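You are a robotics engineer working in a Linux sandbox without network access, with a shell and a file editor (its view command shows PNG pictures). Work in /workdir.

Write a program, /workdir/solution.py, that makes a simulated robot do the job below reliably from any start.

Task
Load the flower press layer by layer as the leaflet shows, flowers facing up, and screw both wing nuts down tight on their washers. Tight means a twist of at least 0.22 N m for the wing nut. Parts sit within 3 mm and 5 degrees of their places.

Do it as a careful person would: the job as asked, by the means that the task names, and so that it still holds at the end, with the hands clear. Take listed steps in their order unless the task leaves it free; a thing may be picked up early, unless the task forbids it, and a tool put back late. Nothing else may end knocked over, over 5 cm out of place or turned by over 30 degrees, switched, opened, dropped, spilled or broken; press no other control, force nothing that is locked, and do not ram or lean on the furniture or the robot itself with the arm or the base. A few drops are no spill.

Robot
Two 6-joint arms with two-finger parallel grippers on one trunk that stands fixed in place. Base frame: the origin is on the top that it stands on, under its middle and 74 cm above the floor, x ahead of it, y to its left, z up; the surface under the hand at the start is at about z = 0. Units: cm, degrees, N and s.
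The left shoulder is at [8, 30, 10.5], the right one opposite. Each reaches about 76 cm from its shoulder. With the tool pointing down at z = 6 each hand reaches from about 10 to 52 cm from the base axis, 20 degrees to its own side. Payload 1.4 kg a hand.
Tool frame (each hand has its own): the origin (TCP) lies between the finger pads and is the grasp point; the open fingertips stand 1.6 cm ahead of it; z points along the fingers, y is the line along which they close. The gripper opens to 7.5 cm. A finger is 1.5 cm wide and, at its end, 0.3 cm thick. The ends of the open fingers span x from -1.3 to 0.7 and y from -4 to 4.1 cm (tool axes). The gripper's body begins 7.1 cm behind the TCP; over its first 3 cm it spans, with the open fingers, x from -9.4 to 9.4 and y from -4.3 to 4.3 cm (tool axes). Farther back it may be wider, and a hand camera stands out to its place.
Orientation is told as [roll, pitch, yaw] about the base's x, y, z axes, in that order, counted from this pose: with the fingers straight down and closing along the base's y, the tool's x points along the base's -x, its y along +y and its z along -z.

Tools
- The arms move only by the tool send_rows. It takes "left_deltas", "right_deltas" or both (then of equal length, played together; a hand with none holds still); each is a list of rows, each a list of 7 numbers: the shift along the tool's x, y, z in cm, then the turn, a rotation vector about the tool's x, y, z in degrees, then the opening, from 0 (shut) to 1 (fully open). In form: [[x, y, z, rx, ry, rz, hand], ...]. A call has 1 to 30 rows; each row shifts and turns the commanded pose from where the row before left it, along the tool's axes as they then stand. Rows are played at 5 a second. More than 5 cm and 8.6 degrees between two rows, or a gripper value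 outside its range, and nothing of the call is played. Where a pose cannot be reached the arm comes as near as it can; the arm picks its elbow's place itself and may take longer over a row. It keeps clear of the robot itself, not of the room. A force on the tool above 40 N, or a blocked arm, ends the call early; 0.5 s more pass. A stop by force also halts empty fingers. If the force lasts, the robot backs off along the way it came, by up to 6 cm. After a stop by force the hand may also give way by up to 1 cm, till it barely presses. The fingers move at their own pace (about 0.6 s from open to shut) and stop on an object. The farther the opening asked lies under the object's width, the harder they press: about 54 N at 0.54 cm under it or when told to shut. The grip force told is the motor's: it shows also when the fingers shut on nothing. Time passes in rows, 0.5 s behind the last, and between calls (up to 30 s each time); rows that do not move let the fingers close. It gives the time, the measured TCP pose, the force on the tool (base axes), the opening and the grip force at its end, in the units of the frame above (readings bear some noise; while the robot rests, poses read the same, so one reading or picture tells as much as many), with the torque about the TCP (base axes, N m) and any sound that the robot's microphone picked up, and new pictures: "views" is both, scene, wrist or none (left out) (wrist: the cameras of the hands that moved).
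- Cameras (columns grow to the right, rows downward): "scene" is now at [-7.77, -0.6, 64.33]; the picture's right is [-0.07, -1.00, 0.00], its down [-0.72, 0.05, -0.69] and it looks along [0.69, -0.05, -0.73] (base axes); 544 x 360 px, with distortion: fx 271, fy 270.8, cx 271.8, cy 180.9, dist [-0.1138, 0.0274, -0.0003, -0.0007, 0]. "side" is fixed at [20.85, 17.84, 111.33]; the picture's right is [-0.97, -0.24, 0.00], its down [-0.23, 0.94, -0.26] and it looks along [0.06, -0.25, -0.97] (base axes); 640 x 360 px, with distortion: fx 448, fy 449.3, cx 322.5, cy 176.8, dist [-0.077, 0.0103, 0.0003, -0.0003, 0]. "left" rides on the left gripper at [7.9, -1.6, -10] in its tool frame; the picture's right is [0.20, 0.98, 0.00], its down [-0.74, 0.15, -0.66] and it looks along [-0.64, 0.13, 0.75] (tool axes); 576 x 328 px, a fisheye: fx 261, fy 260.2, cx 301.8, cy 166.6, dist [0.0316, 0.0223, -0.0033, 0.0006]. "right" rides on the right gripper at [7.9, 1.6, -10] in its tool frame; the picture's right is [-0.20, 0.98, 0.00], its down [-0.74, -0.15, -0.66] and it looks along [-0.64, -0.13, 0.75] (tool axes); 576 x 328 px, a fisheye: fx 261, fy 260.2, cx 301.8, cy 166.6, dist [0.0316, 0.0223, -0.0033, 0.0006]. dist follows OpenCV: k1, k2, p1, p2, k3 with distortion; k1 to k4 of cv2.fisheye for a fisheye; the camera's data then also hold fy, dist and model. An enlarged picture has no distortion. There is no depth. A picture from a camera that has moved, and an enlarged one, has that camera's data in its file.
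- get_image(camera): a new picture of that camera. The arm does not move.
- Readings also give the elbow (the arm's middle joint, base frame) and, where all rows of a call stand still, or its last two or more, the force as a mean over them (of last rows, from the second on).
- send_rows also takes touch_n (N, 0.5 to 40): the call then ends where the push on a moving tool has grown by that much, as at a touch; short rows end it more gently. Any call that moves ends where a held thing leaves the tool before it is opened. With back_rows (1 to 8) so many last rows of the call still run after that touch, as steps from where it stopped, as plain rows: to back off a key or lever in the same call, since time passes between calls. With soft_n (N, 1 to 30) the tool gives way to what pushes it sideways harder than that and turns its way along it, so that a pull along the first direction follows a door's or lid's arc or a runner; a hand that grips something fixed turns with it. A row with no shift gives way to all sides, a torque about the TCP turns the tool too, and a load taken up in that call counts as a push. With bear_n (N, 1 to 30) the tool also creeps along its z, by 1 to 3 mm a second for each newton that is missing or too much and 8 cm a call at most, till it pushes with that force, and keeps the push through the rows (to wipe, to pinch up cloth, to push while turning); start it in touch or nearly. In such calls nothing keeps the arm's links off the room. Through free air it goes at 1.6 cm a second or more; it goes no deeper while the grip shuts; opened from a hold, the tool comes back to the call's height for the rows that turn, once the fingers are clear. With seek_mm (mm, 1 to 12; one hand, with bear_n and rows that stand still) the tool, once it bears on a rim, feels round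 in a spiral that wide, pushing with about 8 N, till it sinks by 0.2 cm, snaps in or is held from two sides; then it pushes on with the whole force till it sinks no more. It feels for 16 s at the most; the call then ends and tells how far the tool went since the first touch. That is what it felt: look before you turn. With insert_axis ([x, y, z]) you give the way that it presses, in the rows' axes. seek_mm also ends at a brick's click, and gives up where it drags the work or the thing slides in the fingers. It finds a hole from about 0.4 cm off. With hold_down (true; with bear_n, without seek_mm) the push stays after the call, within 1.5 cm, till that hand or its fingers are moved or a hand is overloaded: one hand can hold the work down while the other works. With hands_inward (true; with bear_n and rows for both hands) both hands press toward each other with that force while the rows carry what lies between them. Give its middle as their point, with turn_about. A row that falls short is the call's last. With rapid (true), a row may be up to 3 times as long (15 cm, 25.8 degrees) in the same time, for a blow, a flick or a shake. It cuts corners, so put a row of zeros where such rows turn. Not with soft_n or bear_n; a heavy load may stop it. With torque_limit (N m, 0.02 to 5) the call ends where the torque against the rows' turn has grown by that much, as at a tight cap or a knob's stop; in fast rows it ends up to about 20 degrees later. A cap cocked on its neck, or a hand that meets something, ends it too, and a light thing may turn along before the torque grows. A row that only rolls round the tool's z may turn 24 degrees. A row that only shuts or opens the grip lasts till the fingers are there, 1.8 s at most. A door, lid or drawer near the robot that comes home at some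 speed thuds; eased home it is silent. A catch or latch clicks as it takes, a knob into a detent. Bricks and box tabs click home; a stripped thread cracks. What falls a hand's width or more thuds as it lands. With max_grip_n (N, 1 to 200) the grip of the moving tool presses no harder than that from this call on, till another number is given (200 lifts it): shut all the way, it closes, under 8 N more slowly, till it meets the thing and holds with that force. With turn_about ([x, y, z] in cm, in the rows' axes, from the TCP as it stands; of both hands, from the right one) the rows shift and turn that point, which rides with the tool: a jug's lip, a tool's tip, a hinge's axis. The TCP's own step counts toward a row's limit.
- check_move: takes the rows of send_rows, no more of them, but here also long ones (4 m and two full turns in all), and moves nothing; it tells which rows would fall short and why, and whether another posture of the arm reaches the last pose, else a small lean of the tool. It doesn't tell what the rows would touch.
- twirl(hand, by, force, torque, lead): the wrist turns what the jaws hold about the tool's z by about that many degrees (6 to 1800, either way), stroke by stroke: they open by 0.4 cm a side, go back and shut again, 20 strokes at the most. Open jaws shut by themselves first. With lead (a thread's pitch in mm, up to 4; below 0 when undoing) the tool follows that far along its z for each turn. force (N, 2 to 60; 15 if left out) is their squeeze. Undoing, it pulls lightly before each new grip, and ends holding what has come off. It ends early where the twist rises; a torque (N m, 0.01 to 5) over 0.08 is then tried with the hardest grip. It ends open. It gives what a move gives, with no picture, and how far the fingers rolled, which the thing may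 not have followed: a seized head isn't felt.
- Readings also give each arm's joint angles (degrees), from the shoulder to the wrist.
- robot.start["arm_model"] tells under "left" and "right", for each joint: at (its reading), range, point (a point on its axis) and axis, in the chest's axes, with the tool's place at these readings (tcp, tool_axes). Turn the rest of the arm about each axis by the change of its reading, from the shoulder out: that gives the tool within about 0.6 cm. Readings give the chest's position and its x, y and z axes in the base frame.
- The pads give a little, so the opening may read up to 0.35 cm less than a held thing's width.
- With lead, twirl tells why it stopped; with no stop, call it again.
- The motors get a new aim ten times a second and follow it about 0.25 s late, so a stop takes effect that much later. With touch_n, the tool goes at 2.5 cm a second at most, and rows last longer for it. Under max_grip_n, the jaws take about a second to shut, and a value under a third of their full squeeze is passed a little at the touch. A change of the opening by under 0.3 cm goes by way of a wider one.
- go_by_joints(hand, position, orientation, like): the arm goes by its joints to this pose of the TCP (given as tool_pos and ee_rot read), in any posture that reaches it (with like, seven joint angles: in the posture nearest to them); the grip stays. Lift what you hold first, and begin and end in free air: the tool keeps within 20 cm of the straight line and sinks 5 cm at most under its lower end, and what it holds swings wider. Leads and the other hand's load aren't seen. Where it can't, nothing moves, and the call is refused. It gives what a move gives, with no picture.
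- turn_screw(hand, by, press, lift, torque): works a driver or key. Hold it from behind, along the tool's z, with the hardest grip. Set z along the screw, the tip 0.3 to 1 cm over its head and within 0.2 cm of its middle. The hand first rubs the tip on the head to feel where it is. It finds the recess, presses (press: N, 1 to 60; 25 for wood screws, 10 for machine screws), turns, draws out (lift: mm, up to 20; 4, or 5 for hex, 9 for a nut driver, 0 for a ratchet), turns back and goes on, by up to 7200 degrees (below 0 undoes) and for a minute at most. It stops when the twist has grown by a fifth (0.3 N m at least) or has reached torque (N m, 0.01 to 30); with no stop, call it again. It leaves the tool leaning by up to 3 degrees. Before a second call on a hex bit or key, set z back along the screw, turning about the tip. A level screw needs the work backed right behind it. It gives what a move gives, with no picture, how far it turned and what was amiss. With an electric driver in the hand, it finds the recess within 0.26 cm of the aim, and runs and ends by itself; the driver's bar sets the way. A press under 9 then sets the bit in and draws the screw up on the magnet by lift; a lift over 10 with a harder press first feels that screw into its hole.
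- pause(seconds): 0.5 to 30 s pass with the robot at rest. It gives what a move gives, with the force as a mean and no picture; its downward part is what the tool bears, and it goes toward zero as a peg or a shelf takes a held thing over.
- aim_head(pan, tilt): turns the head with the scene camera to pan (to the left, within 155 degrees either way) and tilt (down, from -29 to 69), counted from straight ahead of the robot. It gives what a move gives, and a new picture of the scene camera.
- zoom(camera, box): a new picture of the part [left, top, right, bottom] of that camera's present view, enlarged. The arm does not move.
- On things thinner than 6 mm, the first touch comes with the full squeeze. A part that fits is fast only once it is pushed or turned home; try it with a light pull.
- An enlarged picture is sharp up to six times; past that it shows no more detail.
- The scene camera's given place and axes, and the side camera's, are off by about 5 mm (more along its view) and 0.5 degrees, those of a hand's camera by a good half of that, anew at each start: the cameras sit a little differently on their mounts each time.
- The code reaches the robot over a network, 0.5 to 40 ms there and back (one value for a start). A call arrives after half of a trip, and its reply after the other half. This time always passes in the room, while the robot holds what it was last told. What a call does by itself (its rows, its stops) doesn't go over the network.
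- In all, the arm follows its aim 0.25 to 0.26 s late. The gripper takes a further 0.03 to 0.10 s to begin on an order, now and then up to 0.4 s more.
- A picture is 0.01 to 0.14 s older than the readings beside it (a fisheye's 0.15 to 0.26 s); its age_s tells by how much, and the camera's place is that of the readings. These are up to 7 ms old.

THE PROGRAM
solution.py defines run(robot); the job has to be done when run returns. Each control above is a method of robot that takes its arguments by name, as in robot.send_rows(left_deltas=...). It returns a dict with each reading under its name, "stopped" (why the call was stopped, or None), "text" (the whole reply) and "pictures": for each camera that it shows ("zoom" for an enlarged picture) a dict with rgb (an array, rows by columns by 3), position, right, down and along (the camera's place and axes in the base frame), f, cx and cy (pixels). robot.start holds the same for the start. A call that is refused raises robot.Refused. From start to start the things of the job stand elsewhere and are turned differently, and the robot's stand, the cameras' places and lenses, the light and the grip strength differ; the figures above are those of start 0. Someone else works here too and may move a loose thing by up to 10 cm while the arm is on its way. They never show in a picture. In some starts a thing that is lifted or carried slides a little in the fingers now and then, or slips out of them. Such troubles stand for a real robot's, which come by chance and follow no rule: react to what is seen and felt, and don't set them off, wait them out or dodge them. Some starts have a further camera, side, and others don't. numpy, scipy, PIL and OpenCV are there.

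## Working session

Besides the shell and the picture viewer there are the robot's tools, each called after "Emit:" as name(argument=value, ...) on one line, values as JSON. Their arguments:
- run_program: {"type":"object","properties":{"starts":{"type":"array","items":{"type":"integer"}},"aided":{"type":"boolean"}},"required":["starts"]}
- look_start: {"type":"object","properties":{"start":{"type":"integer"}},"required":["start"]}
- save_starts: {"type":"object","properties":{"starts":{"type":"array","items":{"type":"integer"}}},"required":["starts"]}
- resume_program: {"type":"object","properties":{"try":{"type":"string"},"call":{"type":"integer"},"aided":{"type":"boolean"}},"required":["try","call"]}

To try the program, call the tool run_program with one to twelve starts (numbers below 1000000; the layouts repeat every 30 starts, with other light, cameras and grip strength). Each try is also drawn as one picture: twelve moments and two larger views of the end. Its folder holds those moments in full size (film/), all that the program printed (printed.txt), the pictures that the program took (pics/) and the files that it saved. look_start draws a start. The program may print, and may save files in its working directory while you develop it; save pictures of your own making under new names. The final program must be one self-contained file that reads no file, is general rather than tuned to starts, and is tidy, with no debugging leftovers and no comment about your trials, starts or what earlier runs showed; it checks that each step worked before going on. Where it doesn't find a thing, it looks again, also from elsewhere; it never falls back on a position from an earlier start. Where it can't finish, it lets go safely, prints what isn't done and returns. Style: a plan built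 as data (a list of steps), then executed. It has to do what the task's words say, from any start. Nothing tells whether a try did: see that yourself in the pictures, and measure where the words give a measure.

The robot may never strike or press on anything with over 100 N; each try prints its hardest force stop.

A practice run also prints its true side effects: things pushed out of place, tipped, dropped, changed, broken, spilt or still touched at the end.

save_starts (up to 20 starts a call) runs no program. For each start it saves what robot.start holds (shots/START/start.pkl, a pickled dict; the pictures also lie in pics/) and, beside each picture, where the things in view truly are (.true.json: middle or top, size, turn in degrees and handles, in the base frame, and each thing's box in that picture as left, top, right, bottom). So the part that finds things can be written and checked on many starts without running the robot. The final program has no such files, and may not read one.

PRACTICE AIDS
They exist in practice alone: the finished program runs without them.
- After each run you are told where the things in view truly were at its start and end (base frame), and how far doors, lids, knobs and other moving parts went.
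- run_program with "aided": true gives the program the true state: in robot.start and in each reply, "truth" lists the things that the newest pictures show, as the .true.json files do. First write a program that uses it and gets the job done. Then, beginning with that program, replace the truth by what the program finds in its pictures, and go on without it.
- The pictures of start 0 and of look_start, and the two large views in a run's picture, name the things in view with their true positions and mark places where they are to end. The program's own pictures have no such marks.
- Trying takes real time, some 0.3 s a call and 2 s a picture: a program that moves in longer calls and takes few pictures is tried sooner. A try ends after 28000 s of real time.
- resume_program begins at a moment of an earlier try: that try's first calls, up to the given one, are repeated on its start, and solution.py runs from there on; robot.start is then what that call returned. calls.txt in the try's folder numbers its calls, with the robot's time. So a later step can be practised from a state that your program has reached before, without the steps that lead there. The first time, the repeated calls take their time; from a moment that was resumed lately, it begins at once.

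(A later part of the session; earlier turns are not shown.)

```bash
cd /workdir && cat src/h_job.py
```

```text
# ---------------------------------------------------------------- the job

TIGHT = 0.5
TRIES = 9


def flat_holds(part):
    """Ways to hold a strip or a washer; the cost tells how much worse than the best each is."""
    level, width = part.world, 2 * HALF_WIDTH
    if part.kind == "washer":
        level, width = pose(level[:3, 3], turn(np.degrees(np.cross(Z, level[:3, 2])))), 2 * WASHER_RADIUS
        ways = [(yaw, 0, 0, 0) for yaw in range(-165, 181, 15)]
    else:
        stances = [*itertools.product((20, 10, 0), (2.5, 1, -1, 4)), (30, 2.5), (30, 4), (0, -2.5), (0, -4), (-10, -2.5), (-20, -2.5)]
        ways = [(yaw, lean, np.sign(-yaw) * offset, abs(lean - 20) / 10 + (lean > 20) + abs(offset - 2.5) / 2)
                for yaw in (-90, 90) for lean, offset in stances]
    deepest = {"washer": 0.35, "plate": 0.0}.get(part.kind, 0.55)
    for (yaw, lean, offset, cost), depth in itertools.product(ways, (deepest, 0.2, -0.08)):
        tip = Fingers.TIP * np.cos(np.radians(lean)) + 0.7 * abs(np.sin(np.radians(lean)))
        yield Hold(cost + 6 * abs(deepest - depth), level @ hand_pose([0, offset, tip - depth], yaw, lean), width)


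def nut_holds(nut, contacts, depth, lean_most):
    """Ways to hold a nut between two of its points, so deep in the fingers as the table and the board allow."""
    contacts = carry(nut.world, contacts)
    span, width = unit(contacts[1] - contacts[0]), length(contacts[1] - contacts[0])
    floor, roll = carry(nut.world, nut.shape.corners)[:, 2].min(), np.degrees(np.arcsin(span[2]))
    tips = np.vstack([Fingers(gap).tips() for gap in (width - 0.2, width + 1.1)])
    shares = [0] if abs(roll) < 6 else [share for share in (0, 0.5, 1) if abs(roll * share) < 40 and abs(roll * (1 - share)) < 28]
    for share, flip, lean in itertools.product(shares, (0, 180), range(-lean_most, lean_most + 1, 5)):
        centred = pose(contacts.mean(0), turn(Z * (heading(span) - 90)) @ turn(X * share * roll)) @ hand_pose([0, 0, 0], flip, lean)
        for across, short in ((0, 0), (0.3, 0), (-0.3, 0), (0.6, 0), (0, depth - 0.3)):
            tool = centred @ pose([across, 0, depth - short - Fingers.TIP])
            x, y, z = carry(tool, tips).T
            tool = shifted(tool, Z * max(0, (np.maximum(floor, BOARD_TOP * (outside_board(x, y) < 0)) + 0.1 - z).max()))
            x, _, z = carry(inverse(tool), contacts).T
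            on_pad = np.min([Fingers.TIP - z, 0.62 - x, 0.78 * (x + 0.7) + 0.63 * (Fingers.TIP - z)]) + 0.15
            if on_pad > 0.12:
                yield Hold(1 / min(on_pad, 0.7) + abs(across) + short + ((1 - share) * roll / 14) ** 2, tool, width)


def outermost(nut):
    """Pairs of a nut's points that upright fingers would meet about opposite each other, however it lies."""
    corners = carry(nut.world, nut.shape.corners)
    for yaw in range(0, 180, 10):
        way = turn(Z * yaw)[0]
        ends = [(corners @ way).argmin(), (corners @ way).argmax()]
        if unit(corners[ends[1]] - corners[ends[0]]) @ way > 0.96:
            yield nut.shape.corners[ends]


def askew(nut, tool):
    """The angle between the nut's axis and the hand's."""
    return 180 - slope(inverse(tool) @ nut.world)


class Job(Handling):
    """Carries out the steps of a plan."""

    def __init__(self, robot, plan):
        super().__init__(robot, [step.kind for step in plan if step.action != "tighten"])
        self.remaining, self.tried = list(plan), 0

    def execute(self):
        self.prepare()
        while self.remaining:
            self.attempt(self.remaining[0])
            self.remaining.pop(0)

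    def attempt(self, step):
        for self.tried in range(TRIES):
            try:
                if self.tried:
                    self.recover()
                self.grasp = None
                return getattr(self, step.action)(step)
            except (Trouble, self.robot.Refused) as trouble:
                print(f"{step.action} {step.kind}: {trouble}")
        raise Trouble(f"gave up after {TRIES} tries")

    def recover(self):
        """Empties the hands and forgets where the loose parts lie."""
        self.failed += [self.grasp] if self.grasp else []
        for arm in self.busy_first():
            self.give_back(arm)
        self.loose = []

    def busy_first(self):
        return sorted(self.arms, key=lambda arm: (self.held_by(arm) is None, arm.tool.place[2]))

    def stand_clear(self):
        for arm in self.busy_first():
            try:
                self.give_back(arm)
                self.park(arm)
            except (Trouble, self.robot.Refused) as trouble:
                print(f"The {arm.side} hand could not be parked: {trouble}")

    # ---- putting parts on the bolts

    def seat_of(self, step, part_axes):
        """The seat's pose, turned about the bolt no more than need be."""
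        yaw = heading(part_axes[:, 0])
        return self.bolts.world @ pose(step.seat, turn(Z * (yaw if step.kind in SMALL else 180 * round(yaw / 180))))

    def off_seat(self, frame, step):
        """How far a part's middle, or a hand, is beside the step's seat."""
        return length((frame.place - carry(self.bolts.world, step.seat))[:2])

    def off_bolts(self, part):
        """How far the part's worse hole is from a bolt's axis, and how far above the bolt's top."""
        holes = carry(inverse(self.bolts.world), holes_of(part))
        return np.hypot(holes[:, 0], np.abs(holes[:, 1]) - BOLT_Y).max(), holes[:, 2].max() - BOLT_TOP

    def on_bolt(self, nut):
        return self.off_bolts(nut)[0] < 0.4 and slope(nut.world) < 12

    def look_again(self, part, step):
        """Looks from close by at a part that seems to be at its seat already. Returns whether it was seen."""
        if self.off_seat(part, step) > 1.2:
            return False
        arm = self.turner(step)
        self.calibrate(arm)
        self.travel(arm, hand_pose([0, step.seat[1], BOLT_TOP + 4.5], -60 * arm.sign, 10))
        return self.look_at(arm, part, True)

    def placing(self, arm, step, in_hand, z, yaw=None):
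        """The tool's pose that holds a part over its seat with the underside at a height."""
        if step.kind in SMALL:
            if yaw is None:
                yaw = arm.bearing(step.seat) + 90 if step.kind == "nut" else 45 * arm.sign
            axes = turn(Z * (yaw - heading(in_hand[1, :3]) + 90))
        else:
            axes = turn(Z * (0 if in_hand[0, 1] * arm.sign > 0 else 180))
        return at_height(self.seat_of(step, axes), z) @ inverse(in_hand)

    def line_up(self, arm, part, step):
        for height in [1.5] + 3 * [0.7 if part.kind == "washer" else 0.45]:
            self.go(arm, self.placing(arm, step, part.local, BOLT_TOP + height), 0.08 if height < 1 else 0.4)
            self.look_in_hand(arm, part)
            if height < 1 and self.off_bolts(part)[0] < (0.06 if part.kind in SMALL else 0.1):
                return

    def thread(self, arm, part, step, depth, enough):
        """Lowers a part's holes by some depth over the tops of the bolts, until they have sunk enough."""
        for _ in range(5):
            self.line_up(arm, part, step)
            arm.touch(self.placing(arm, step, part.local, BOLT_TOP - depth), pace=0.2)
            self.look_in_hand(arm, part)
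            aside, above = self.off_bolts(part)
            if aside < 0.3 and above < -enough:
                return
            arm.move(shifted(arm.tool.local, Z * 1.5), pace=0.5)
        raise Trouble(f"the {part.kind} does not go over the bolt")

    def accept(self, part, step):
        """Takes a part as fitted if it has been seen in its place."""
        above = np.abs(holes_of(part)[:, 2] - step.seat[2]).max()
        if max(self.off_seat(part, step), above, slope(part.world) / 25) > (0.5 if part.kind == "washer" else 0.28):
            return False
        self.loose.remove(part)
        self.wanted.remove(part.kind)
        self.fitted.append(part)
        part.local = at_height(pose(part.place, turn(Z * heading(part.world[:3, 0]))), step.seat[2])
        return True

    # ---- strips and washers

    def flat_options(self, part, step):
        for hold, arm in itertools.product(flat_holds(part), self.arms):
            there = self.placing(arm, step, inverse(hold.tool) @ part.world, BOLT_TOP + 1)
            yield arm, hold._replace(cost=hold.cost + length(step_to(there, hold.tool)[3:]) / 30), there

    def lay(self, step):
        part = self.choose(step)
        if self.look_again(part, step) and self.accept(part, step):
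            return
        arm = self.pick(part, lambda: self.flat_options(part, step))

        def lowest():
            tips = carry(inverse(part.local), Fingers(self.grasp.width).tips())[:, 2].min()
            return step.seat[2] + max(0, -tips) + 0.15

        depth = min(1.0, BOLT_TOP - lowest())
        self.thread(arm, part, step, depth, 0.35 * depth)
        arm.touch(self.placing(arm, step, part.local, lowest()), pace=0.4)
        self.let_go(arm, part)
        arm.move(at_height(arm.tool.local, BOLT_TOP + 3.5), pace=1)
        part.local = self.seat_of(step, part.world[:3, :3])
        if not (self.look_at(arm, part, True) and self.accept(part, step)):
            raise Trouble(f"the {part.kind} does not lie in its place")

    # ---- standing a nut up

    def nut_options(self, nut, turner):
        """Best is a hold on the wing tips along the nut's axis by the arm that is to turn it; next, one to stand it up from."""
        if self.on_bolt(nut):
            raise Trouble("the nut is on a bolt and must not be lifted")
        ways = [(WING_TIPS, WING_GRIP, 45, 0), (BOSS_SIDES, 0.45, 45, 0), (BOSS_ENDS, 0.45, 45, 9)]
        ways += [(contacts, WING_GRIP, 5, 7) for contacts in outermost(nut)]
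        for contacts, depth, lean_most, extra in ways:
            for hold, arm in itertools.product(nut_holds(nut, contacts, depth, lean_most), self.arms):
                angle = askew(nut, hold.tool)
                if angle <= 12 and arm is turner and contacts is WING_TIPS:
                    cost = angle / 4
                else:
                    cost = 6 + extra + angle / 25 + np.clip(angle - 70, 0, 30) / 6 + (180 - slope(hold.tool)) / 30
                yield arm, hold._replace(cost=hold.cost + cost), hold.tool

    def plan_rest(self, arm, nut, turner):
        """A pose to let the nut go in: so that it stands up, or else so that it lies with its wings toward the arm."""
        stack = heights(np.zeros((1, 3)), [self.press] + self.fitted)[0]
        spots = [(x, y, BOARD_TOP) for x in (-7, -15.5) for y in (-13, -6, 0, 6, 13)] + [(0, y, stack) for y in (-3, -1.5, 0, 1.5, 3)]
        into_hand, options = inverse(nut.local), []
        turns = [turn(unit(np.cross(Z, nut.local[2, :3])) * tilt) for tilt in (0, 8, 16, 24)] + [turn(Y * LYING), turn(Y * -LYING)]
        turns += [(tool @ nut.local)[:3, :3] for tool in (self.grasp.tool, hand_pose([0, 0, 0], 0))]
        for spot, yaw, tilted in itertools.product(spots, range(0, 360, 15), turns):
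            axes = turn(Z * yaw) @ tilted
            rest = pose(spot - Z * (nut.shape.corners @ axes[2]).min(), axes)
            lean, raised = 180 - slope(rest @ into_hand), spot[2] > BOARD_TOP
            cost = (lean / 35) ** 2 + raised + sum(max(0, length((spot - a.shoulder)[:2]) / 6 - 5.5) ** 2 for a in {arm, turner})
            if slope(rest) < 45:
                cost += (slope(rest) / 13) ** 2
            else:
                cost += 20 + abs(wrapped(heading(-axes[:, 2]) - turner.bearing(spot))) / 10 + abs(spot[0] + 7) / 3
            if lean < (75 if raised else 55) and not (raised and slope(rest) > 45):
                options.append((cost, len(options), rest, raised))
        for _, _, rest, raised in sorted(options):
            tool, gap = rest @ into_hand, self.grasp.width + 1.8
            if (arm.room_at(tool) > 2 and self.clearance(Thing("nut", nut.shape, shifted(rest, 0.7 * Z)), [nut]) > 0.6
                    and self.hand_clearance(shifted(tool, 0.4 * Z), gap, nut) > 0.25 and self.body_clearance(tool) > 0.8
                    and (raised or self.press_clearance(tool, gap) > 1) and self.may_travel(arm, tool, 3.5)):
                return rest
        raise Trouble("there is no place to stand the nut up")

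    def stand_up(self, arm, nut, turner):
        """Sets the held nut down so that the arm that is to turn it can take it along its axis."""
        self.travel(arm, shifted(arm.tool.local, 3 * Z))
        self.look_at(arm, nut, True)
        rest, planned = self.plan_rest(arm, nut, turner), nut.local
        for height in (3, 1):
            self.go(arm, shifted(rest, Z * height) @ inverse(nut.local), 0.5 if height > 1 else 0.2)
            self.look_at(arm, nut, True)
            if apart(nut.local, planned) > 1.4:
                nut.local = planned
        arm.touch(shifted(rest, -0.2 * Z) @ inverse(nut.local), pace=0.3)
        self.let_go(arm, nut)
        arm.move(shifted(arm.tool.local, 4 * Z), pace=1)
        if slope(rest) < 45:
            foot = carry(rest, nut.shape.corners)[:, 2].min()
            nut.local = at_height(pose(rest[:3, 3], turn(Z * (heading(rest[:3, 1]) - 90))), foot)

    def fetch_nut(self, nut, turner):
        """Ends with the nut in the hand that is to turn it, held along its axis."""
        for _ in range(5):
            for arm in self.arms:
                self.park(arm)
            before = nut.local
            seen = self.confirm_nut(nut, self.head)
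            nut.local = nut.local if seen else before
            try:
                if unrest(nut.world) > 17 and self.tried % 2 == 0 and not self.on_bolt(nut):
                    raise Cramped("the nut leans on something")
                arm = self.pick(nut, lambda: self.nut_options(nut, turner), nut.middle if seen else None)
            except Cramped:
                self.push_free(nut)
                raise
            if arm is turner and askew(nut, arm.tool.local) < 15 and self.grasp.width > 3.7:
                return
            self.stand_up(arm, nut, turner)
        raise Trouble("the nut does not stand up")

    # ---- turning a nut

    def turner(self, step):
        return min(self.arms, key=lambda arm: length(arm.shoulder - step.seat))

    def wrench(self, step, z, yaw):
        """The tool's pose on a nut whose underside is at a height on the step's bolt. It leans to reach a far one."""
        lean = np.clip(3 * (length(self.turner(step).shoulder - step.seat) - 41), 0, 8)
        return self.bolts.world @ hand_pose([*step.seat[:2], z + WING_TIPS[0, 2] - WING_GRIP + Fingers.TIP], yaw, lean)

    def take_wings(self, arm, nut, step, look):
        """Brings the open hand round a nut on its bolt, wound back as far as may be, and grips. Returns the hand's yaw."""
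        def yaw():
            middle = arm.bearing(step.seat) + 20
            return middle + wrapped(heading(nut.world[:3, 0]) - middle, 180)

        def look_on_bolt():
            if not (self.look_at(arm, nut, True) and self.on_bolt(nut)):
                raise Trouble("the nut does not sit on its bolt")

        arm.opening = (WING_SPAN + 1.6) / 7.5
        if arm.in_step and length(arm.tool.place - self.wrench(step, nut.place[2], 0)[:3, 3]) < 1:
            arm.move(self.wrench(step, nut.place[2], yaw()), pace=1.5)
            if look:
                look_on_bolt()
        else:
            self.calibrate(arm)
            self.travel(arm, self.wrench(step, nut.place[2] + 2.5, yaw()))
            look_on_bolt()
        for _ in range(2):
            if apart(arm.tool.local, self.wrench(step, nut.place[2], yaw())) > 0.9 or self.off_seat(arm.tool, step) > 0.2:
                self.go(arm, self.wrench(step, nut.place[2], yaw()), 0.15)
                look_on_bolt()
        start = heading(arm.tool.local[:3, 1]) - 90
        arm.grip(0, 200)
        if abs(arm.gap - WING_SPAN + 0.15) > 0.25:
            arm.grip(WING_SPAN + 1.6)
            raise Trouble("the fingers did not meet the nut's wings")
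        return yaw() + wrapped(start - yaw())

    def screw_on(self, step):
        arm, nut = self.turner(step), self.choose(step)
        end = arm.bearing(step.seat) - 90
        if not (self.look_again(nut, step) and self.on_bolt(nut)):
            self.fetch_nut(nut, arm)
            self.thread(arm, nut, step, 0.6, 0.07)
            arm.touch(self.placing(arm, step, nut.local, BOLT_TOP - 0.7, end), pace=1.4, torque_limit=0.2)
            self.let_go(arm, nut)
            nut.local = at_height(self.seat_of(step, nut.world[:3, :3]), BOLT_TOP - 0.25)
        self.grasp, stops = None, 0
        for stroke in range(30):
            start = self.take_wings(arm, nut, step, stroke % 3 == 0)
            stopped = arm.touch(self.wrench(step, nut.place[2] - 0.2, end), pace=1.5, torque_limit=0.25)["stopped"]
            yaw = end + wrapped(heading(arm.tool.local[:3, 1]) - 90 - end - 90) + 90
            nut.local = at_height(self.seat_of(step, turn(Z * yaw)), nut.place[2] - PITCH * (start - yaw) / 360)
            arm.grip(WING_SPAN + 1.6)
            if stopped:
                arm.move(shifted(arm.tool.local, 2.5 * Z), pace=1)
                if self.look_at(arm, nut, True) and self.accept(nut, step):
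                    return
            if (stops := stops + 1 if stopped else 0) > 4:
                break
        raise Trouble("the nut does not run down to its washer")

    def tighten(self, step):
        """Turns on in small steps until the wrist's torque, which includes its friction, is well above the twist asked."""
        arm = self.turner(step)
        nut = min((part for part in self.fitted if part.kind == "nut"), key=lambda part: self.off_seat(part, step))
        end = arm.bearing(step.seat) - 112
        for _ in range(8):
            yaw, twists = self.take_wings(arm, nut, step, True), [0, 0]
            while yaw > end and min(twists[-2:]) < TIGHT and arm.gap > WING_SPAN - 0.4 and arm.in_step:
                yaw -= 3 if twists[-1] > 0.3 else 6
                twists.append(arm.touch(self.wrench(step, nut.place[2], yaw))[arm.side + "_torque"][2])
            yaw = heading(arm.tool.local[:3, 1]) - 90
            arm.ease()
            arm.grip(WING_SPAN + 1.6)
            nut.local = pose(nut.local[:3, 3], turn(Z * yaw))
            if min(twists[-2:]) >= TIGHT:
                arm.move(at_height(arm.tool.local, TRAVEL_Z), pace=1)
                return
        raise Trouble("the nut does not get tight")


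def run(robot):
    plan = make_plan()
    job = Job(robot, plan)
    try:
        job.execute()
    except (Trouble, robot.Refused) as trouble:
        print(f"Stopped: {trouble}. Not done:", ", ".join(f"{step.action} {step.kind}" for step in job.remaining))
    finally:
        job.stand_clear()
```

```bash
cd /workdir && cat src/d_kin.py; cat dev/hooks.py dev/full.py dev/nuts.py
```

```text
# ---------------------------------------------------------------- arms

JOINTS = [0, 1, 3, 4, 5, 6]


def read_pose(reply, side):
    roll, pitch, yaw = reply[side + "_ee_rot"]
    return pose(reply[side + "_tool_pos"], turn(Z * yaw) @ turn(Y * pitch) @ turn(X * roll) @ DOWN)


class Chain:
    """The arm's kinematics in the robot's base frame."""

    def __init__(self, model, chest):
        self.home, self.limits = np.array(model["at"])[JOINTS], np.array(model["range"])[JOINTS]
        self.points, self.axes = np.array(model["point"])[JOINTS] + chest, unit(np.array(model["axis"])[JOINTS])
        self.tool = pose(np.array(model["tcp"]) + chest, squared(np.array(model["tool_axes"]).T))

    def links(self, angles):
        """The tool's pose, and a point on each joint's axis with that axis."""
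        rotation, shift, points, axes = np.eye(3), np.zeros(3), [], []
        for axis, point, angle in zip(self.axes, self.points, angles - self.home):
            points.append(rotation @ point + shift)
            axes.append(rotation @ axis)
            rotation = rotation @ turn(axis * angle)
            shift = points[-1] - rotation @ point
        return pose(shift, rotation) @ self.tool, np.array(points), np.array(axes)

    def forward(self, angles):
        return self.links(angles)[0]

    def jacobian(self, angles):
        tool, points, axes = self.links(angles)
        return tool, np.vstack([np.radians(np.cross(axes, tool[:3, 3] - points)).T, axes.T])

    def solve(self, target, angles):
        """Joint angles near the given ones that reach the pose, limits aside; None if there are none."""
        for _ in range(30):
            tool, jacobian = self.jacobian(angles)
            miss = step_to(target, tool)
            if np.abs(miss).max() < 1e-3:
                return angles
            step = np.linalg.solve(jacobian.T @ jacobian + 1e-4 * np.eye(6), jacobian.T @ miss)
            angles = angles + step * min(1, 25 / np.abs(step).max())
        return None

    def guess(self, target):
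        """A posture with the elbow up that faces the pose and is rolled like it."""
        wrist = carry(target, [-4.5, 0, -16]) - self.points[0]
        angles = np.array([heading(wrist) * np.sign(self.axes[0, 2]), 25, 85, 65, 90, 0])
        tool, _, axes = self.links(angles)
        angles[5] = wrapped(heading(target[:3, 1]) - heading(tool[:3, 1])) * np.sign(axes[5, 2])
        return angles


class Calibration:
    """Learns from the hand camera's fixes how far the true joint angles lie from those read."""
    PLAY = np.array([0.25, 0.03, 0.03, 0.06, 0.12, 0.1])

    def __init__(self):
        self.angles, self.ways, self.errors, self.gains = (np.zeros((0, 6)) for _ in range(4))

    def likeness(self, angles, way):
        apart = ((angles - self.angles) * [1, 1, 1, 1, 1, 0.4]) ** 2
        smooth = 9 + 0.5 * np.exp(-apart.sum(1) / 5000) + 0.03 * np.exp(-apart.sum(1) / 300)
        return smooth[:, None] + (0.5 * self.PLAY) ** 2 * way * self.ways

    def add(self, angles, way, true_angles):
        self.angles, self.ways = np.vstack([self.angles, angles]), np.vstack([self.ways, way])
        self.errors = np.vstack([self.errors, true_angles - angles + self.PLAY * way])
        likeness = np.array([self.likeness(a, w) for a, w in zip(self.angles, self.ways)])
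        noise = 0.01 * np.eye(len(self.angles))
        self.gains = np.array([np.linalg.solve(likeness[..., j] + noise, self.errors[:, j]) for j in range(6)]).T

    def offset(self, angles, way):
        return (self.likeness(angles, way) * self.gains).sum(0) - self.PLAY * way


class Arm:
    """Moves one hand through poses on the board, making up for its joints' friction and play."""
    LAG = np.array([[-0.5, -1.6, -0.7, -1.0, -0.75, -0.65], [0.45, 1.05, 0.55, 0.7, 0.6, 0.6]])
    RUN_UP = np.array([0.8, 0.7, 0.7, 0.7, 1.2, 1.2])
    MARGIN, STRAIGHTEST = 2.5, 27

    def __init__(self, robot, side, base):
        self.robot, self.side, self.base = robot, side, base
        self.sign = 1 if side == "left" else -1
        self.chain = Chain(robot.start["arm_model"][side], np.array(robot.start["chest position"]))
        self.calibration = Calibration()
        self.lag, self.way, self.slip = self.LAG.copy(), np.zeros(6), np.zeros(6)
        self.tool = Frame(pose())
        mount = inverse(read_pose(robot.start, side)) @ camera_pose(robot.start["pictures"][side])
        self.camera = Frame(mount, self.tool)
        self.first_view = View(robot.start["pictures"][side], self.camera)
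        self.opening, self.in_step, self.lost_hold = 1.0, False, False
        self.take(robot.start)
        self.aim, self.commanded = self.angles, read_pose(robot.start, side)

    def take(self, reply):
        self.reply, self.gap = reply, reply[self.side + "_finger_gap"]
        rounded = np.array(reply[self.side + "_joint angles"])[JOINTS]
        angles = self.chain.solve(read_pose(reply, self.side), rounded)
        self.angles = rounded if angles is None else angles
        self.tool.local = self.base.world @ self.chain.forward(self.true_angles())

    @property
    def shoulder(self):
        return carry(self.base.world, self.chain.points[0])

    def bearing(self, point):
        return heading(point - self.shoulder)

    def true_angles(self):
        return self.angles + self.calibration.offset(self.angles, self.way) + self.slip

    def fix(self, seen, learn):
        """Takes the tool's pose as the camera has measured it."""
        angles = self.chain.solve(inverse(self.base.world) @ seen, self.true_angles())
        if angles is not None:
            if learn:
                self.calibration.add(self.angles, self.way, angles)
            self.slip = angles - self.angles - self.calibration.offset(self.angles, self.way)
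        self.tool.local = seen

    def angles_for(self, target):
        """True joint angles for a pose of the tool with the elbow up, limits aside; None if there are none."""
        target = inverse(self.base.world) @ target
        angles = self.chain.solve(target, self.chain.guess(target))
        return None if angles is None else np.r_[angles[:5], wrapped(angles[5])]

    def limits_near(self, angles):
        """The least and greatest true angles to ask for: both they and their readings must stay in range."""
        (low, high), offset = self.chain.limits.T, self.calibration.offset(angles, 0)
        limits = np.array([low + np.maximum(offset, -1), high + np.minimum(offset, 1)]) + [[self.MARGIN], [-self.MARGIN]]
        limits[0, 2] = self.STRAIGHTEST
        return limits

    def room_at(self, target):
        """How many degrees the joints have to spare at this pose; negative if it is out of reach."""
        angles = self.angles_for(target)
        return -99.0 if angles is None else ((self.limits_near(angles) - angles) * [[-1], [1]]).min()

    def nearest_angles(self, target, near=None):
        """Angles that bring the tool to the pose's place, leaning it where a joint is at its limit."""
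        if near is None and (near := self.angles_for(target)) is None:
            near = self.true_angles()
        target = inverse(self.base.world) @ target
        limits = self.limits_near(near)
        angles = np.clip(near, *limits)
        weight = np.diag([1, 1, 1, 0.02, 0.02, 0.004]) @ np.kron(np.eye(2), target[:3, :3].T)
        for _ in range(15):
            tool, jacobian = self.chain.jacobian(angles)
            step = optimize.lsq_linear(weight @ jacobian, weight @ step_to(target, tool),
                                       np.clip(limits - angles, -10, 10), method="bvls").x
            angles = angles + step
            if np.abs(step).max() < 1e-3:
                break
        if length(self.chain.forward(angles)[:3, 3] - target[:3, 3]) > 1:
            raise Trouble(f"the {self.side} arm cannot reach far enough")
        return angles

    def path(self, targets, pace):
        """True joint angles along straight lines through the poses, about `pace` cm apart."""
        path, start, angles = [], self.tool.local, self.true_angles()
        for target in targets:
            first, last = angles, self.nearest_angles(target)
            shift = target[:3, 3] - start[:3, 3]
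            swing = max(np.abs(last - first)[[0, 5]].max(), length(step_to(target, start)[3:]))
            count = int(np.ceil(max(length(shift) / pace, swing / min(7, 5 * pace), 1e-6)))
            shares = np.arange(1, count + 1) / count
            if count > 2:
                shares = np.r_[0.4 / count, shares[:-1], 1 - 0.3 / count, 1]
            for share in shares:
                axes = (self.base.world @ self.chain.forward(first + (last - first) * share))[:3, :3]
                angles = self.nearest_angles(pose(start[:3, 3] + shift * share, axes), angles)
                path.append(angles)
            start = target
        return path

    def move(self, *targets, pace=2.0):
        return self.follow(self.path(targets, pace))

    def touch(self, target, pace=2.0, **options):
        """A move that may meet something. It may roll the hand, but not swing it."""
        if slope(inverse(target) @ self.tool.local) > 15 or length(step_to(target, self.tool.local)[:2]) > 5:
            raise Trouble(f"the {self.side} hand is not lined up")
        return self.follow(self.path([target], pace), False, **options)

    def follow(self, path, free=True, wait=4, **options):
        """Plays true joint angles. In free air, the friction that shows at the end is remembered."""
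        far, aims = self.true_angles(), []
        way, start_way = self.way.copy(), self.way.copy()
        moved = np.zeros(6, bool)
        self.slip = self.slip * np.exp(-length(path[-1] - far) ** 2 / 600)
        for angles in path:
            back = ((angles - far) * way <= 0) & (np.abs(angles - far) > 0.08)
            way = np.where(back, np.sign(angles - far), way)
            ahead = (angles - far) * way > 0
            far, moved = np.where(ahead, angles, far), moved | ahead
            wanted = far - self.slip - self.calibration.offset(far - self.calibration.offset(far, way), way)
            lag = np.where(way > 0, self.lag[1], np.where(way < 0, self.lag[0], 0))
            aims.append(np.clip(wanted + lag * np.where(way == start_way, 1, 0.9), *(self.chain.limits.T + [[0.3], [-0.3]])))
        self.way = way
        reply = self.send(aims + aims[-1:] * wait, **options)
        if free and np.abs(self.aim - self.angles).max() > 3.5:
            self.lose_step()
        elif free and not reply["stopped"]:
            for j in np.nonzero(moved)[0]:
                row = int(way[j] > 0)
                mean = (self.lag[row, j] + self.aim[j] - self.angles[j]) / 2
                self.lag[row, j] = np.clip(mean, self.LAG[row, j] - 0.8, self.LAG[row, j] + 0.8)
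        return reply

    def send(self, aims, **options):
        rows = []
        for aim in aims:
            whole = inverse(self.commanded) @ self.chain.forward(aim)
            count = int(np.ceil(max(length(whole[:3, 3]) / 4.5, length(turn_of(whole[:3, :3])) / 8.2, 1e-6)))
            for i in range(1, count + 1):
                reached = self.chain.forward(self.aim + (aim - self.aim) * i / count)
                row = inverse(self.commanded) @ reached
                rows.append([*map(float, row[:3, 3]), *map(float, turn_of(row[:3, :3])), self.opening])
                self.commanded = reached
            self.aim = aim
        for first in range(0, len(rows), 30):
            self.take(self.robot.send_rows(**{self.side + "_deltas": rows[first:first + 30]}, **options))
            self.lost_hold |= "left the tool" in (self.reply["stopped"] or "")
            if self.reply["stopped"] or "would meet" in self.reply["text"]:
                self.lose_step()
                break
        return self.reply

    def lose_step(self):
        """After a stop the command is only known to lie near the reading."""
        self.aim, self.commanded, self.in_step = self.angles, self.chain.forward(self.angles), False

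    def regain_step(self):
        """Makes the commanded pose known again. To be called in free air."""
        if self.in_step:
            return
        aim = np.clip(self.angles, *(self.chain.limits.T + [[0.5], [-0.5]]))
        target = self.chain.forward(aim)
        axes = target[:3, :3] @ DOWN
        angles = np.degrees([np.arctan2(axes[2, 1], axes[2, 2]), -np.arcsin(axes[2, 0]), np.arctan2(axes[1, 0], axes[0, 0])])
        try:
            self.take(self.robot.go_by_joints(hand=self.side, position=target[:3, 3].tolist(), orientation=angles.tolist(),
                                              like=np.insert(aim, 2, 0).tolist()))
        except self.robot.Refused:
            return
        self.aim, self.commanded, self.in_step = aim, target, True

    def may_go(self, targets, margin):
        """Asks the robot whether its own body is in the way through the poses, or within some degrees of the last."""
        try:
            path = self.path(targets, 6)
        except Trouble:
            return False
        path = [path[round(i)] for i in np.linspace(0, len(path) - 1, min(len(path), 18))]
        path += list(path[-1] + margin * np.vstack([np.eye(6), -np.eye(6)]))
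        poses = [self.commanded] + [self.chain.forward(a - self.calibration.offset(a, 0)) for a in path]
        rows = [[*map(float, step[:3, 3]), *map(float, turn_of(step[:3, :3])), self.opening]
                for step in (inverse(a) @ b for a, b in zip(poses, poses[1:]))]
        return "would meet" not in self.robot.check_move(**{self.side + "_deltas": rows})["text"]

    def approach(self, target, within):
        """Comes down on a pose until the readings put the tool there. Joints stick in short moves, so each takes a run-up."""
        for _ in range(5):
            goal = self.nearest_angles(target)
            rise = self.nearest_angles(shifted(target, Z), goal) - goal
            back = 1.5 * rise + np.where(rise < -0.05, -1, 1) * self.RUN_UP
            self.follow([goal + back * share for share in (1, 1, 1, 0.5, 0)])
            miss = step_to(self.base.world @ self.chain.forward(goal), self.tool.local)
            if length(miss * [1, 1, 0.3, 0.05, 0.05, 0.1]) < within or not self.in_step:
                return
        if length(miss[:2]) > 0.35:
            self.lose_step()

    def ease(self):
        """Takes the twist off the last joint."""
        self.send([np.r_[self.aim[:5], self.angles[5]]] * 3)

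    def grip(self, gap, force=None):
        """Opens or shuts the fingers to a gap in cm."""
        self.opening, self.lost_hold = float(np.clip(gap / 7.5, 0, 1)), False
        self.send([self.aim] * 3, **({} if force is None else {"max_grip_n": force}))

    def view(self, picture=None):
        """A new picture of the hand's camera, with the hand itself masked."""
        view = View(picture or self.robot.get_image(camera=self.side)["pictures"][self.side], self.camera)
        for hull in Fingers(self.gap).hulls() + HAND_BODY:
            view.hide(hull, self.tool, max(2, int(view.focal[0] / 130)))
        return view

    def close_view(self, point, half):
        """An enlarged picture of the hand's camera around a point."""
        edges = np.clip(self.first_view.pixels(point), half, self.first_view.size - half) + [[-half], [half]]
        return self.view(self.robot.zoom(camera=self.side, box=edges.ravel().astype(int).tolist())["pictures"]["zoom"])

    def hulls(self):
        """Convex lumps, as points on the board, that together enclose the arm."""
        _, joints, _ = self.chain.links(self.true_angles())
        joints = list(carry(self.base.world, joints[[0, 1, 2, 3]])) + [carry(self.tool.local, [-4.5, 0, z]) for z in (-18, -11)]
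        ball = 4.6 * unit(grid((1, 1), (1, 1), (1, 1)))
        lumps = [np.vstack([a + ball, b + ball]) for a, b in zip(joints, joints[1:])]
        return lumps + [carry(self.tool.local, hull) for hull in hand_shape(round(self.gap, 1)).solids]

    def find_mount(self):
        """Measures where the camera sits on the hand from how it sees the open fingers."""
        view, fingers = self.first_view, Thing("fingers", Fingers(self.gap), pose(), self.tool)
        expected = {self.camera: self.camera.local}
        search([view], [fingers], self.camera, grid((0.9, 0.1), (0.7, 0.1), 0, 0, 0, 0))
        return fit([view], [fingers], {self.camera: [0.3] * 3 + [0.2] * 3}, reaches=(6, 5, 4, 3, 2, 2), expected=expected)[fingers][0]


# ======== development only
import pickle,time,os,sys,traceback
np.set_printoptions(precision=2,suppress=True,linewidth=220)
class Rob:
    def __init__(s,r,n=0): s.r,s.n,s.start,s.Refused,s.truth=r,n,r.start,r.Refused,None
    def __getattr__(s,name):
        f=getattr(s.r,name)
        def call(**k):
            if time.time()-T0>4500 and not s.__dict__.get('cap'): s.cap=1; raise RuntimeError('dev time cap')
            s.n+=1; o=f(**k)
            if o.get('truth'): s.truth=o['truth']
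            if name in('get_image','zoom'): PICS.append(o['pictures'])
            if o.get('stopped'): say('STOPPED',name,o['stopped'])
            for l in o['text'].split('\n'):
                if name!='check_move' and ('out of reach' in l or 'sound' in l or 'heard' in l): say('TEXT',l[:200])
            return o
        return call
ROB=None; PICS=[]; NEW=[]; T0=time.time()
_print=print; LOG=open('log.txt','w')
def say(*a): _print(f'[{ROB.n}]',*[round(float(x),2) if isinstance(x,(float,np.floating)) else x for x in a],flush=True,file=LOG)
def print(*a): _print(*a,flush=True); say('PRINT',*a)
_vi=View.__init__
def _init(s,*a): _vi(s,*a); NEW.append(s)
View.__init__=_init
def _overlay(v,things):
    im=v.image.astype(np.uint8).copy(); cs,_=cv2.findContours(v.mask,cv2.RETR_LIST,cv2.CHAIN_APPROX_SIMPLE); cv2.drawContours(im,cs,-1,(0,255,255),1)
    for t in traces_of([v],things,things):
        t.snap(2); good=(np.abs(t.misses())<1.2)&(t.trust>0)
        for u,g in zip(t.at,good): cv2.circle(im,(int(u[0]*16),int(u[1]*16)),9,(0,200,0) if g else (255,0,0),-1,cv2.LINE_AA,4)
    return im
def dump(w,tag):
    ims=[_overlay(v,w.things) for v in NEW[-4:]]; NEW.clear()
    if ims:
        h=max(i.shape[0] for i in ims); cv2.imwrite(f'o{ROB.n:04d}_{tag}.jpg',np.hstack([np.pad(i,((0,h-i.shape[0]),(0,0),(0,0))) for i in ims])[...,::-1])
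NM={'press card':'card','yellow flower sheet':'yellow sheet','blue flower sheet':'blue sheet','white blotter':'blotter','press plate':'plate','press washer':'washer','wing nut':'nut'}
def terr(w,p):
    if not ROB.truth or getattr(w,'c',None) is None: return ''
    e=[p.middle+w.c-t['centre'] for t in ROB.truth if NM.get(t['name'])==p.kind]
    return min(e,key=length) if e else ''
def wrap(cls,name,after):
    f=getattr(cls,name)
    def g(s,*a,**k):
        pre=a[0].tool.local if a and isinstance(a[0],Arm) else None
        r=f(s,*a,**k); after(s,r,pre,*a); return r
    setattr(cls,name,g)
Q=[]
for _n in ('overall','pin_down','match_nut'):
    def _mk(f,n):
        def g(*a,**k): r=f(*a,**k); Q.append(n[0]+str(np.round(r,2))); return r
        return g
    globals()[_n]=_mk(globals()[_n],_n)
def qs(): s=' '.join(Q); Q.clear(); return s
def _look(s,r,pre,arm,part,*a):
    say('look',arm.side[0],part.kind,r,qs(),'tool',step_to(arm.tool.local,pre),'part',part.place,'tilt',slope(part.world),'bolt',np.array(s.off_bolts(part)) if a and a[0] else '','err',terr(s,part),'press',step_to(s.bolts.local,pose())[[0,1,5]] if a and a[0] else ''); dump(s,part.kind[:4])
wrap(Workplace,'look_at',_look)
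wrap(Workplace,'find_parts',lambda s,r,pre,*a:(say('found',qs(),*[f'{p.kind[:4]}{p.place}{slope(p.world):.0f}' for p in s.loose]),dump(s,'find')))
wrap(Handling,'calibrate',lambda s,r,pre,arm:Q and (say('calib',qs(),arm.calibration.errors[-1]),dump(s,'cal')))
wrap(Arm,'grip',lambda s,r,pre,*a:say('grip',a,s.gap,s.reply[s.side+'_gripper_force']))
def _d(a,tool): return f"{a.side[0]} {tool[:3,3]} lean {180-slope(tool):.0f} j{a.angles_for(tool).round()}"
wrap(Handling,'best_grasp',lambda s,r,pre,part,o,so: (so is None or apart(so.tool,r.tool)>0.6) and say('grasp',_d(r.arm,r.tool),'w',r.width,'gap',r.gap,'askew',askew(part,r.tool),'t',round(time.time()-T0)))
wrap(Job,'plan_rest',lambda s,r,pre,arm,nut,t: say('rest',r[:3,3],slope(r),_d(arm,r@inverse(nut.local))))
_MG=Arm.may_go
wrap(Arm,'may_go',lambda s,r,pre,t,m: r or say('barred',_d(s,t[-1])))
class _P(pickle.Pickler):
    def persistent_id(s,o):
        if isinstance(o,Rob): return 'rob'
        if isinstance(o,type) and globals().get(o.__name__) is o and o.__module__==Frame.__module__: return o.__name__
class _U(pickle.Unpickler):
    def persistent_load(s,i): return ROB if i=='rob' else globals()[i]
def save(job,i):
    for a in job.arms: a.first_view.maps={}; a.reply={k:v for k,v in a.reply.items() if k!='pictures'}
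    job.head_whole.maps={}
    _P(open(f'cp{ROB.n}.pkl','wb')).dump((job,i)); say('CHECKPOINT',i,'t',time.time()-T0)
def load(robot,run,n):
    global ROB
    ROB=Rob(robot,n); job,i=_U(open(f'/workdir/runs/{run}/cp{n}.pkl','rb')).load()
    for p in job.loose+job.fitted: p.shape=part_shape(p.kind)
    for a in job.arms: a.lost_hold=False
    job.board.shape=board_shape(); job.press.shape=press_shape()
    if not hasattr(job,'bolts'):
        job.press.local=pose(); job.bolts=Thing('bolts',bolts_shape(),pose()); job.fixtures=[job.board,job.press,job.bolts]
    return job,i
def begin(robot):
    global ROB
    ROB=Rob(robot); job=Job(ROB,make_plan()); T=robot.start.get('truth')
    job.c=np.array([t for t in T if t['name']=='press base'][0]['centre'])*[1,1,0] if T else None
    return job
import io
class _L(_P):
    def persistent_id(s,o):
        if isinstance(o,np.ndarray) and o.size>100000: return 'big'
        return _P.persistent_id(s,o)
_la=Workplace.look_at
def _rec(s,arm,part,*a):
    f=io.BytesIO(); _L(f).dump((s,arm,part,a)); PICS.clear(); r=_la(s,arm,part,*a)
    if ROB.truth and getattr(s,'c',None) is not None:
        pics=[{k:{**v,'rgb':cv2.imencode('.jpg',v['rgb'],[cv2.IMWRITE_JPEG_QUALITY,97])[1]} for k,v in p.items()} for p in PICS]
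        pickle.dump((f.getvalue(),pics,ROB.truth),open(f'look{ROB.n:04d}.pkl','wb'))
    return r
Workplace.look_at=_rec
_att=Job.attempt
def _attempt(s,step):
    save(s,len(s.remaining)); say('STEP',step.action,step.kind,'clock',s.arms[0].reply.get('clock'),s.arms[1].reply.get('clock')); _att(s,step)
Job.attempt=_attempt
_mv=Arm.touch
def _move(s,*a,**k):
    r=_mv(s,*a,**k)
    say('  mv',s.side[0],s.tool.place,round(heading(s.tool.local[:3,1])-90),'F',np.array(r[s.side+'_ft_force']),'T',r[s.side+'_torque'][2],'gap',s.gap)
    return r
Arm.touch=_move
def run(robot):
    if RESUME:
        job,_=load(robot,*RESUME); Job.prepare=lambda s:None
    else: job=begin(robot)
    try:
        job.execute(); print('DONE',ROB.n,round(time.time()-T0))
    except (Trouble, robot.Refused) as trouble:
        print(f"Stopped: {trouble}. Not done:", len(job.remaining))
    except Exception: print(traceback.format_exc())
    finally:
        job.stand_clear()
wrap(Handling,'plan_push',lambda s,r,pre,p: say('push',p.middle,slope(p.world),_d(r[0],r[1]),r[2][:3,3]))
FORCE=[0]
_bg=Handling.best_grasp
def _bg2(s,part,*a):
    if FORCE[0] and slope(part.world)>20: FORCE[0]-=1; raise Cramped('forced')
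    return _bg(s,part,*a)
Handling.best_grasp=_bg2
def demo(self,step):
    arm,nut=self.turner(step),self.choose(step)
    self.fetch_nut(nut,arm); self.travel(arm,shifted(arm.tool.local,3*Z)); self.look_in_hand(arm,nut); print('FETCHED',ROB.n)
    rest=pose([7,step.seat[1],BOARD_TOP],turn(Z*heading(self.placing(arm,step,nut.local,5)[:3,:3]@nut.local[:3,0])))
    self.travel(arm,shifted(rest,3*Z)@inverse(nut.local)); arm.touch(rest@inverse(nut.local),pace=.4); self.let_go(arm,nut); arm.move(shifted(arm.tool.local,4*Z))
    self.loose.remove(nut); self.wanted.remove('nut'); self.fitted.append(nut)
Job.demo=demo
def run(robot):
    job=begin(robot); job.remaining=[s._replace(action='demo') for s in job.remaining if s.action=='screw_on'][::-1]
    FORCE[0]=int(round(robot.start['pictures']['scene']['position'][0]*100))%2; print('force',FORCE)
    try:
        job.execute(); print('DONE',ROB.n,round(time.time()-T0))
    except (Trouble, robot.Refused) as trouble:
        print(f"Stopped: {trouble}. Not done:", len(job.remaining))
    except Exception: print(traceback.format_exc())
    finally:
        job.stand_clear()
```

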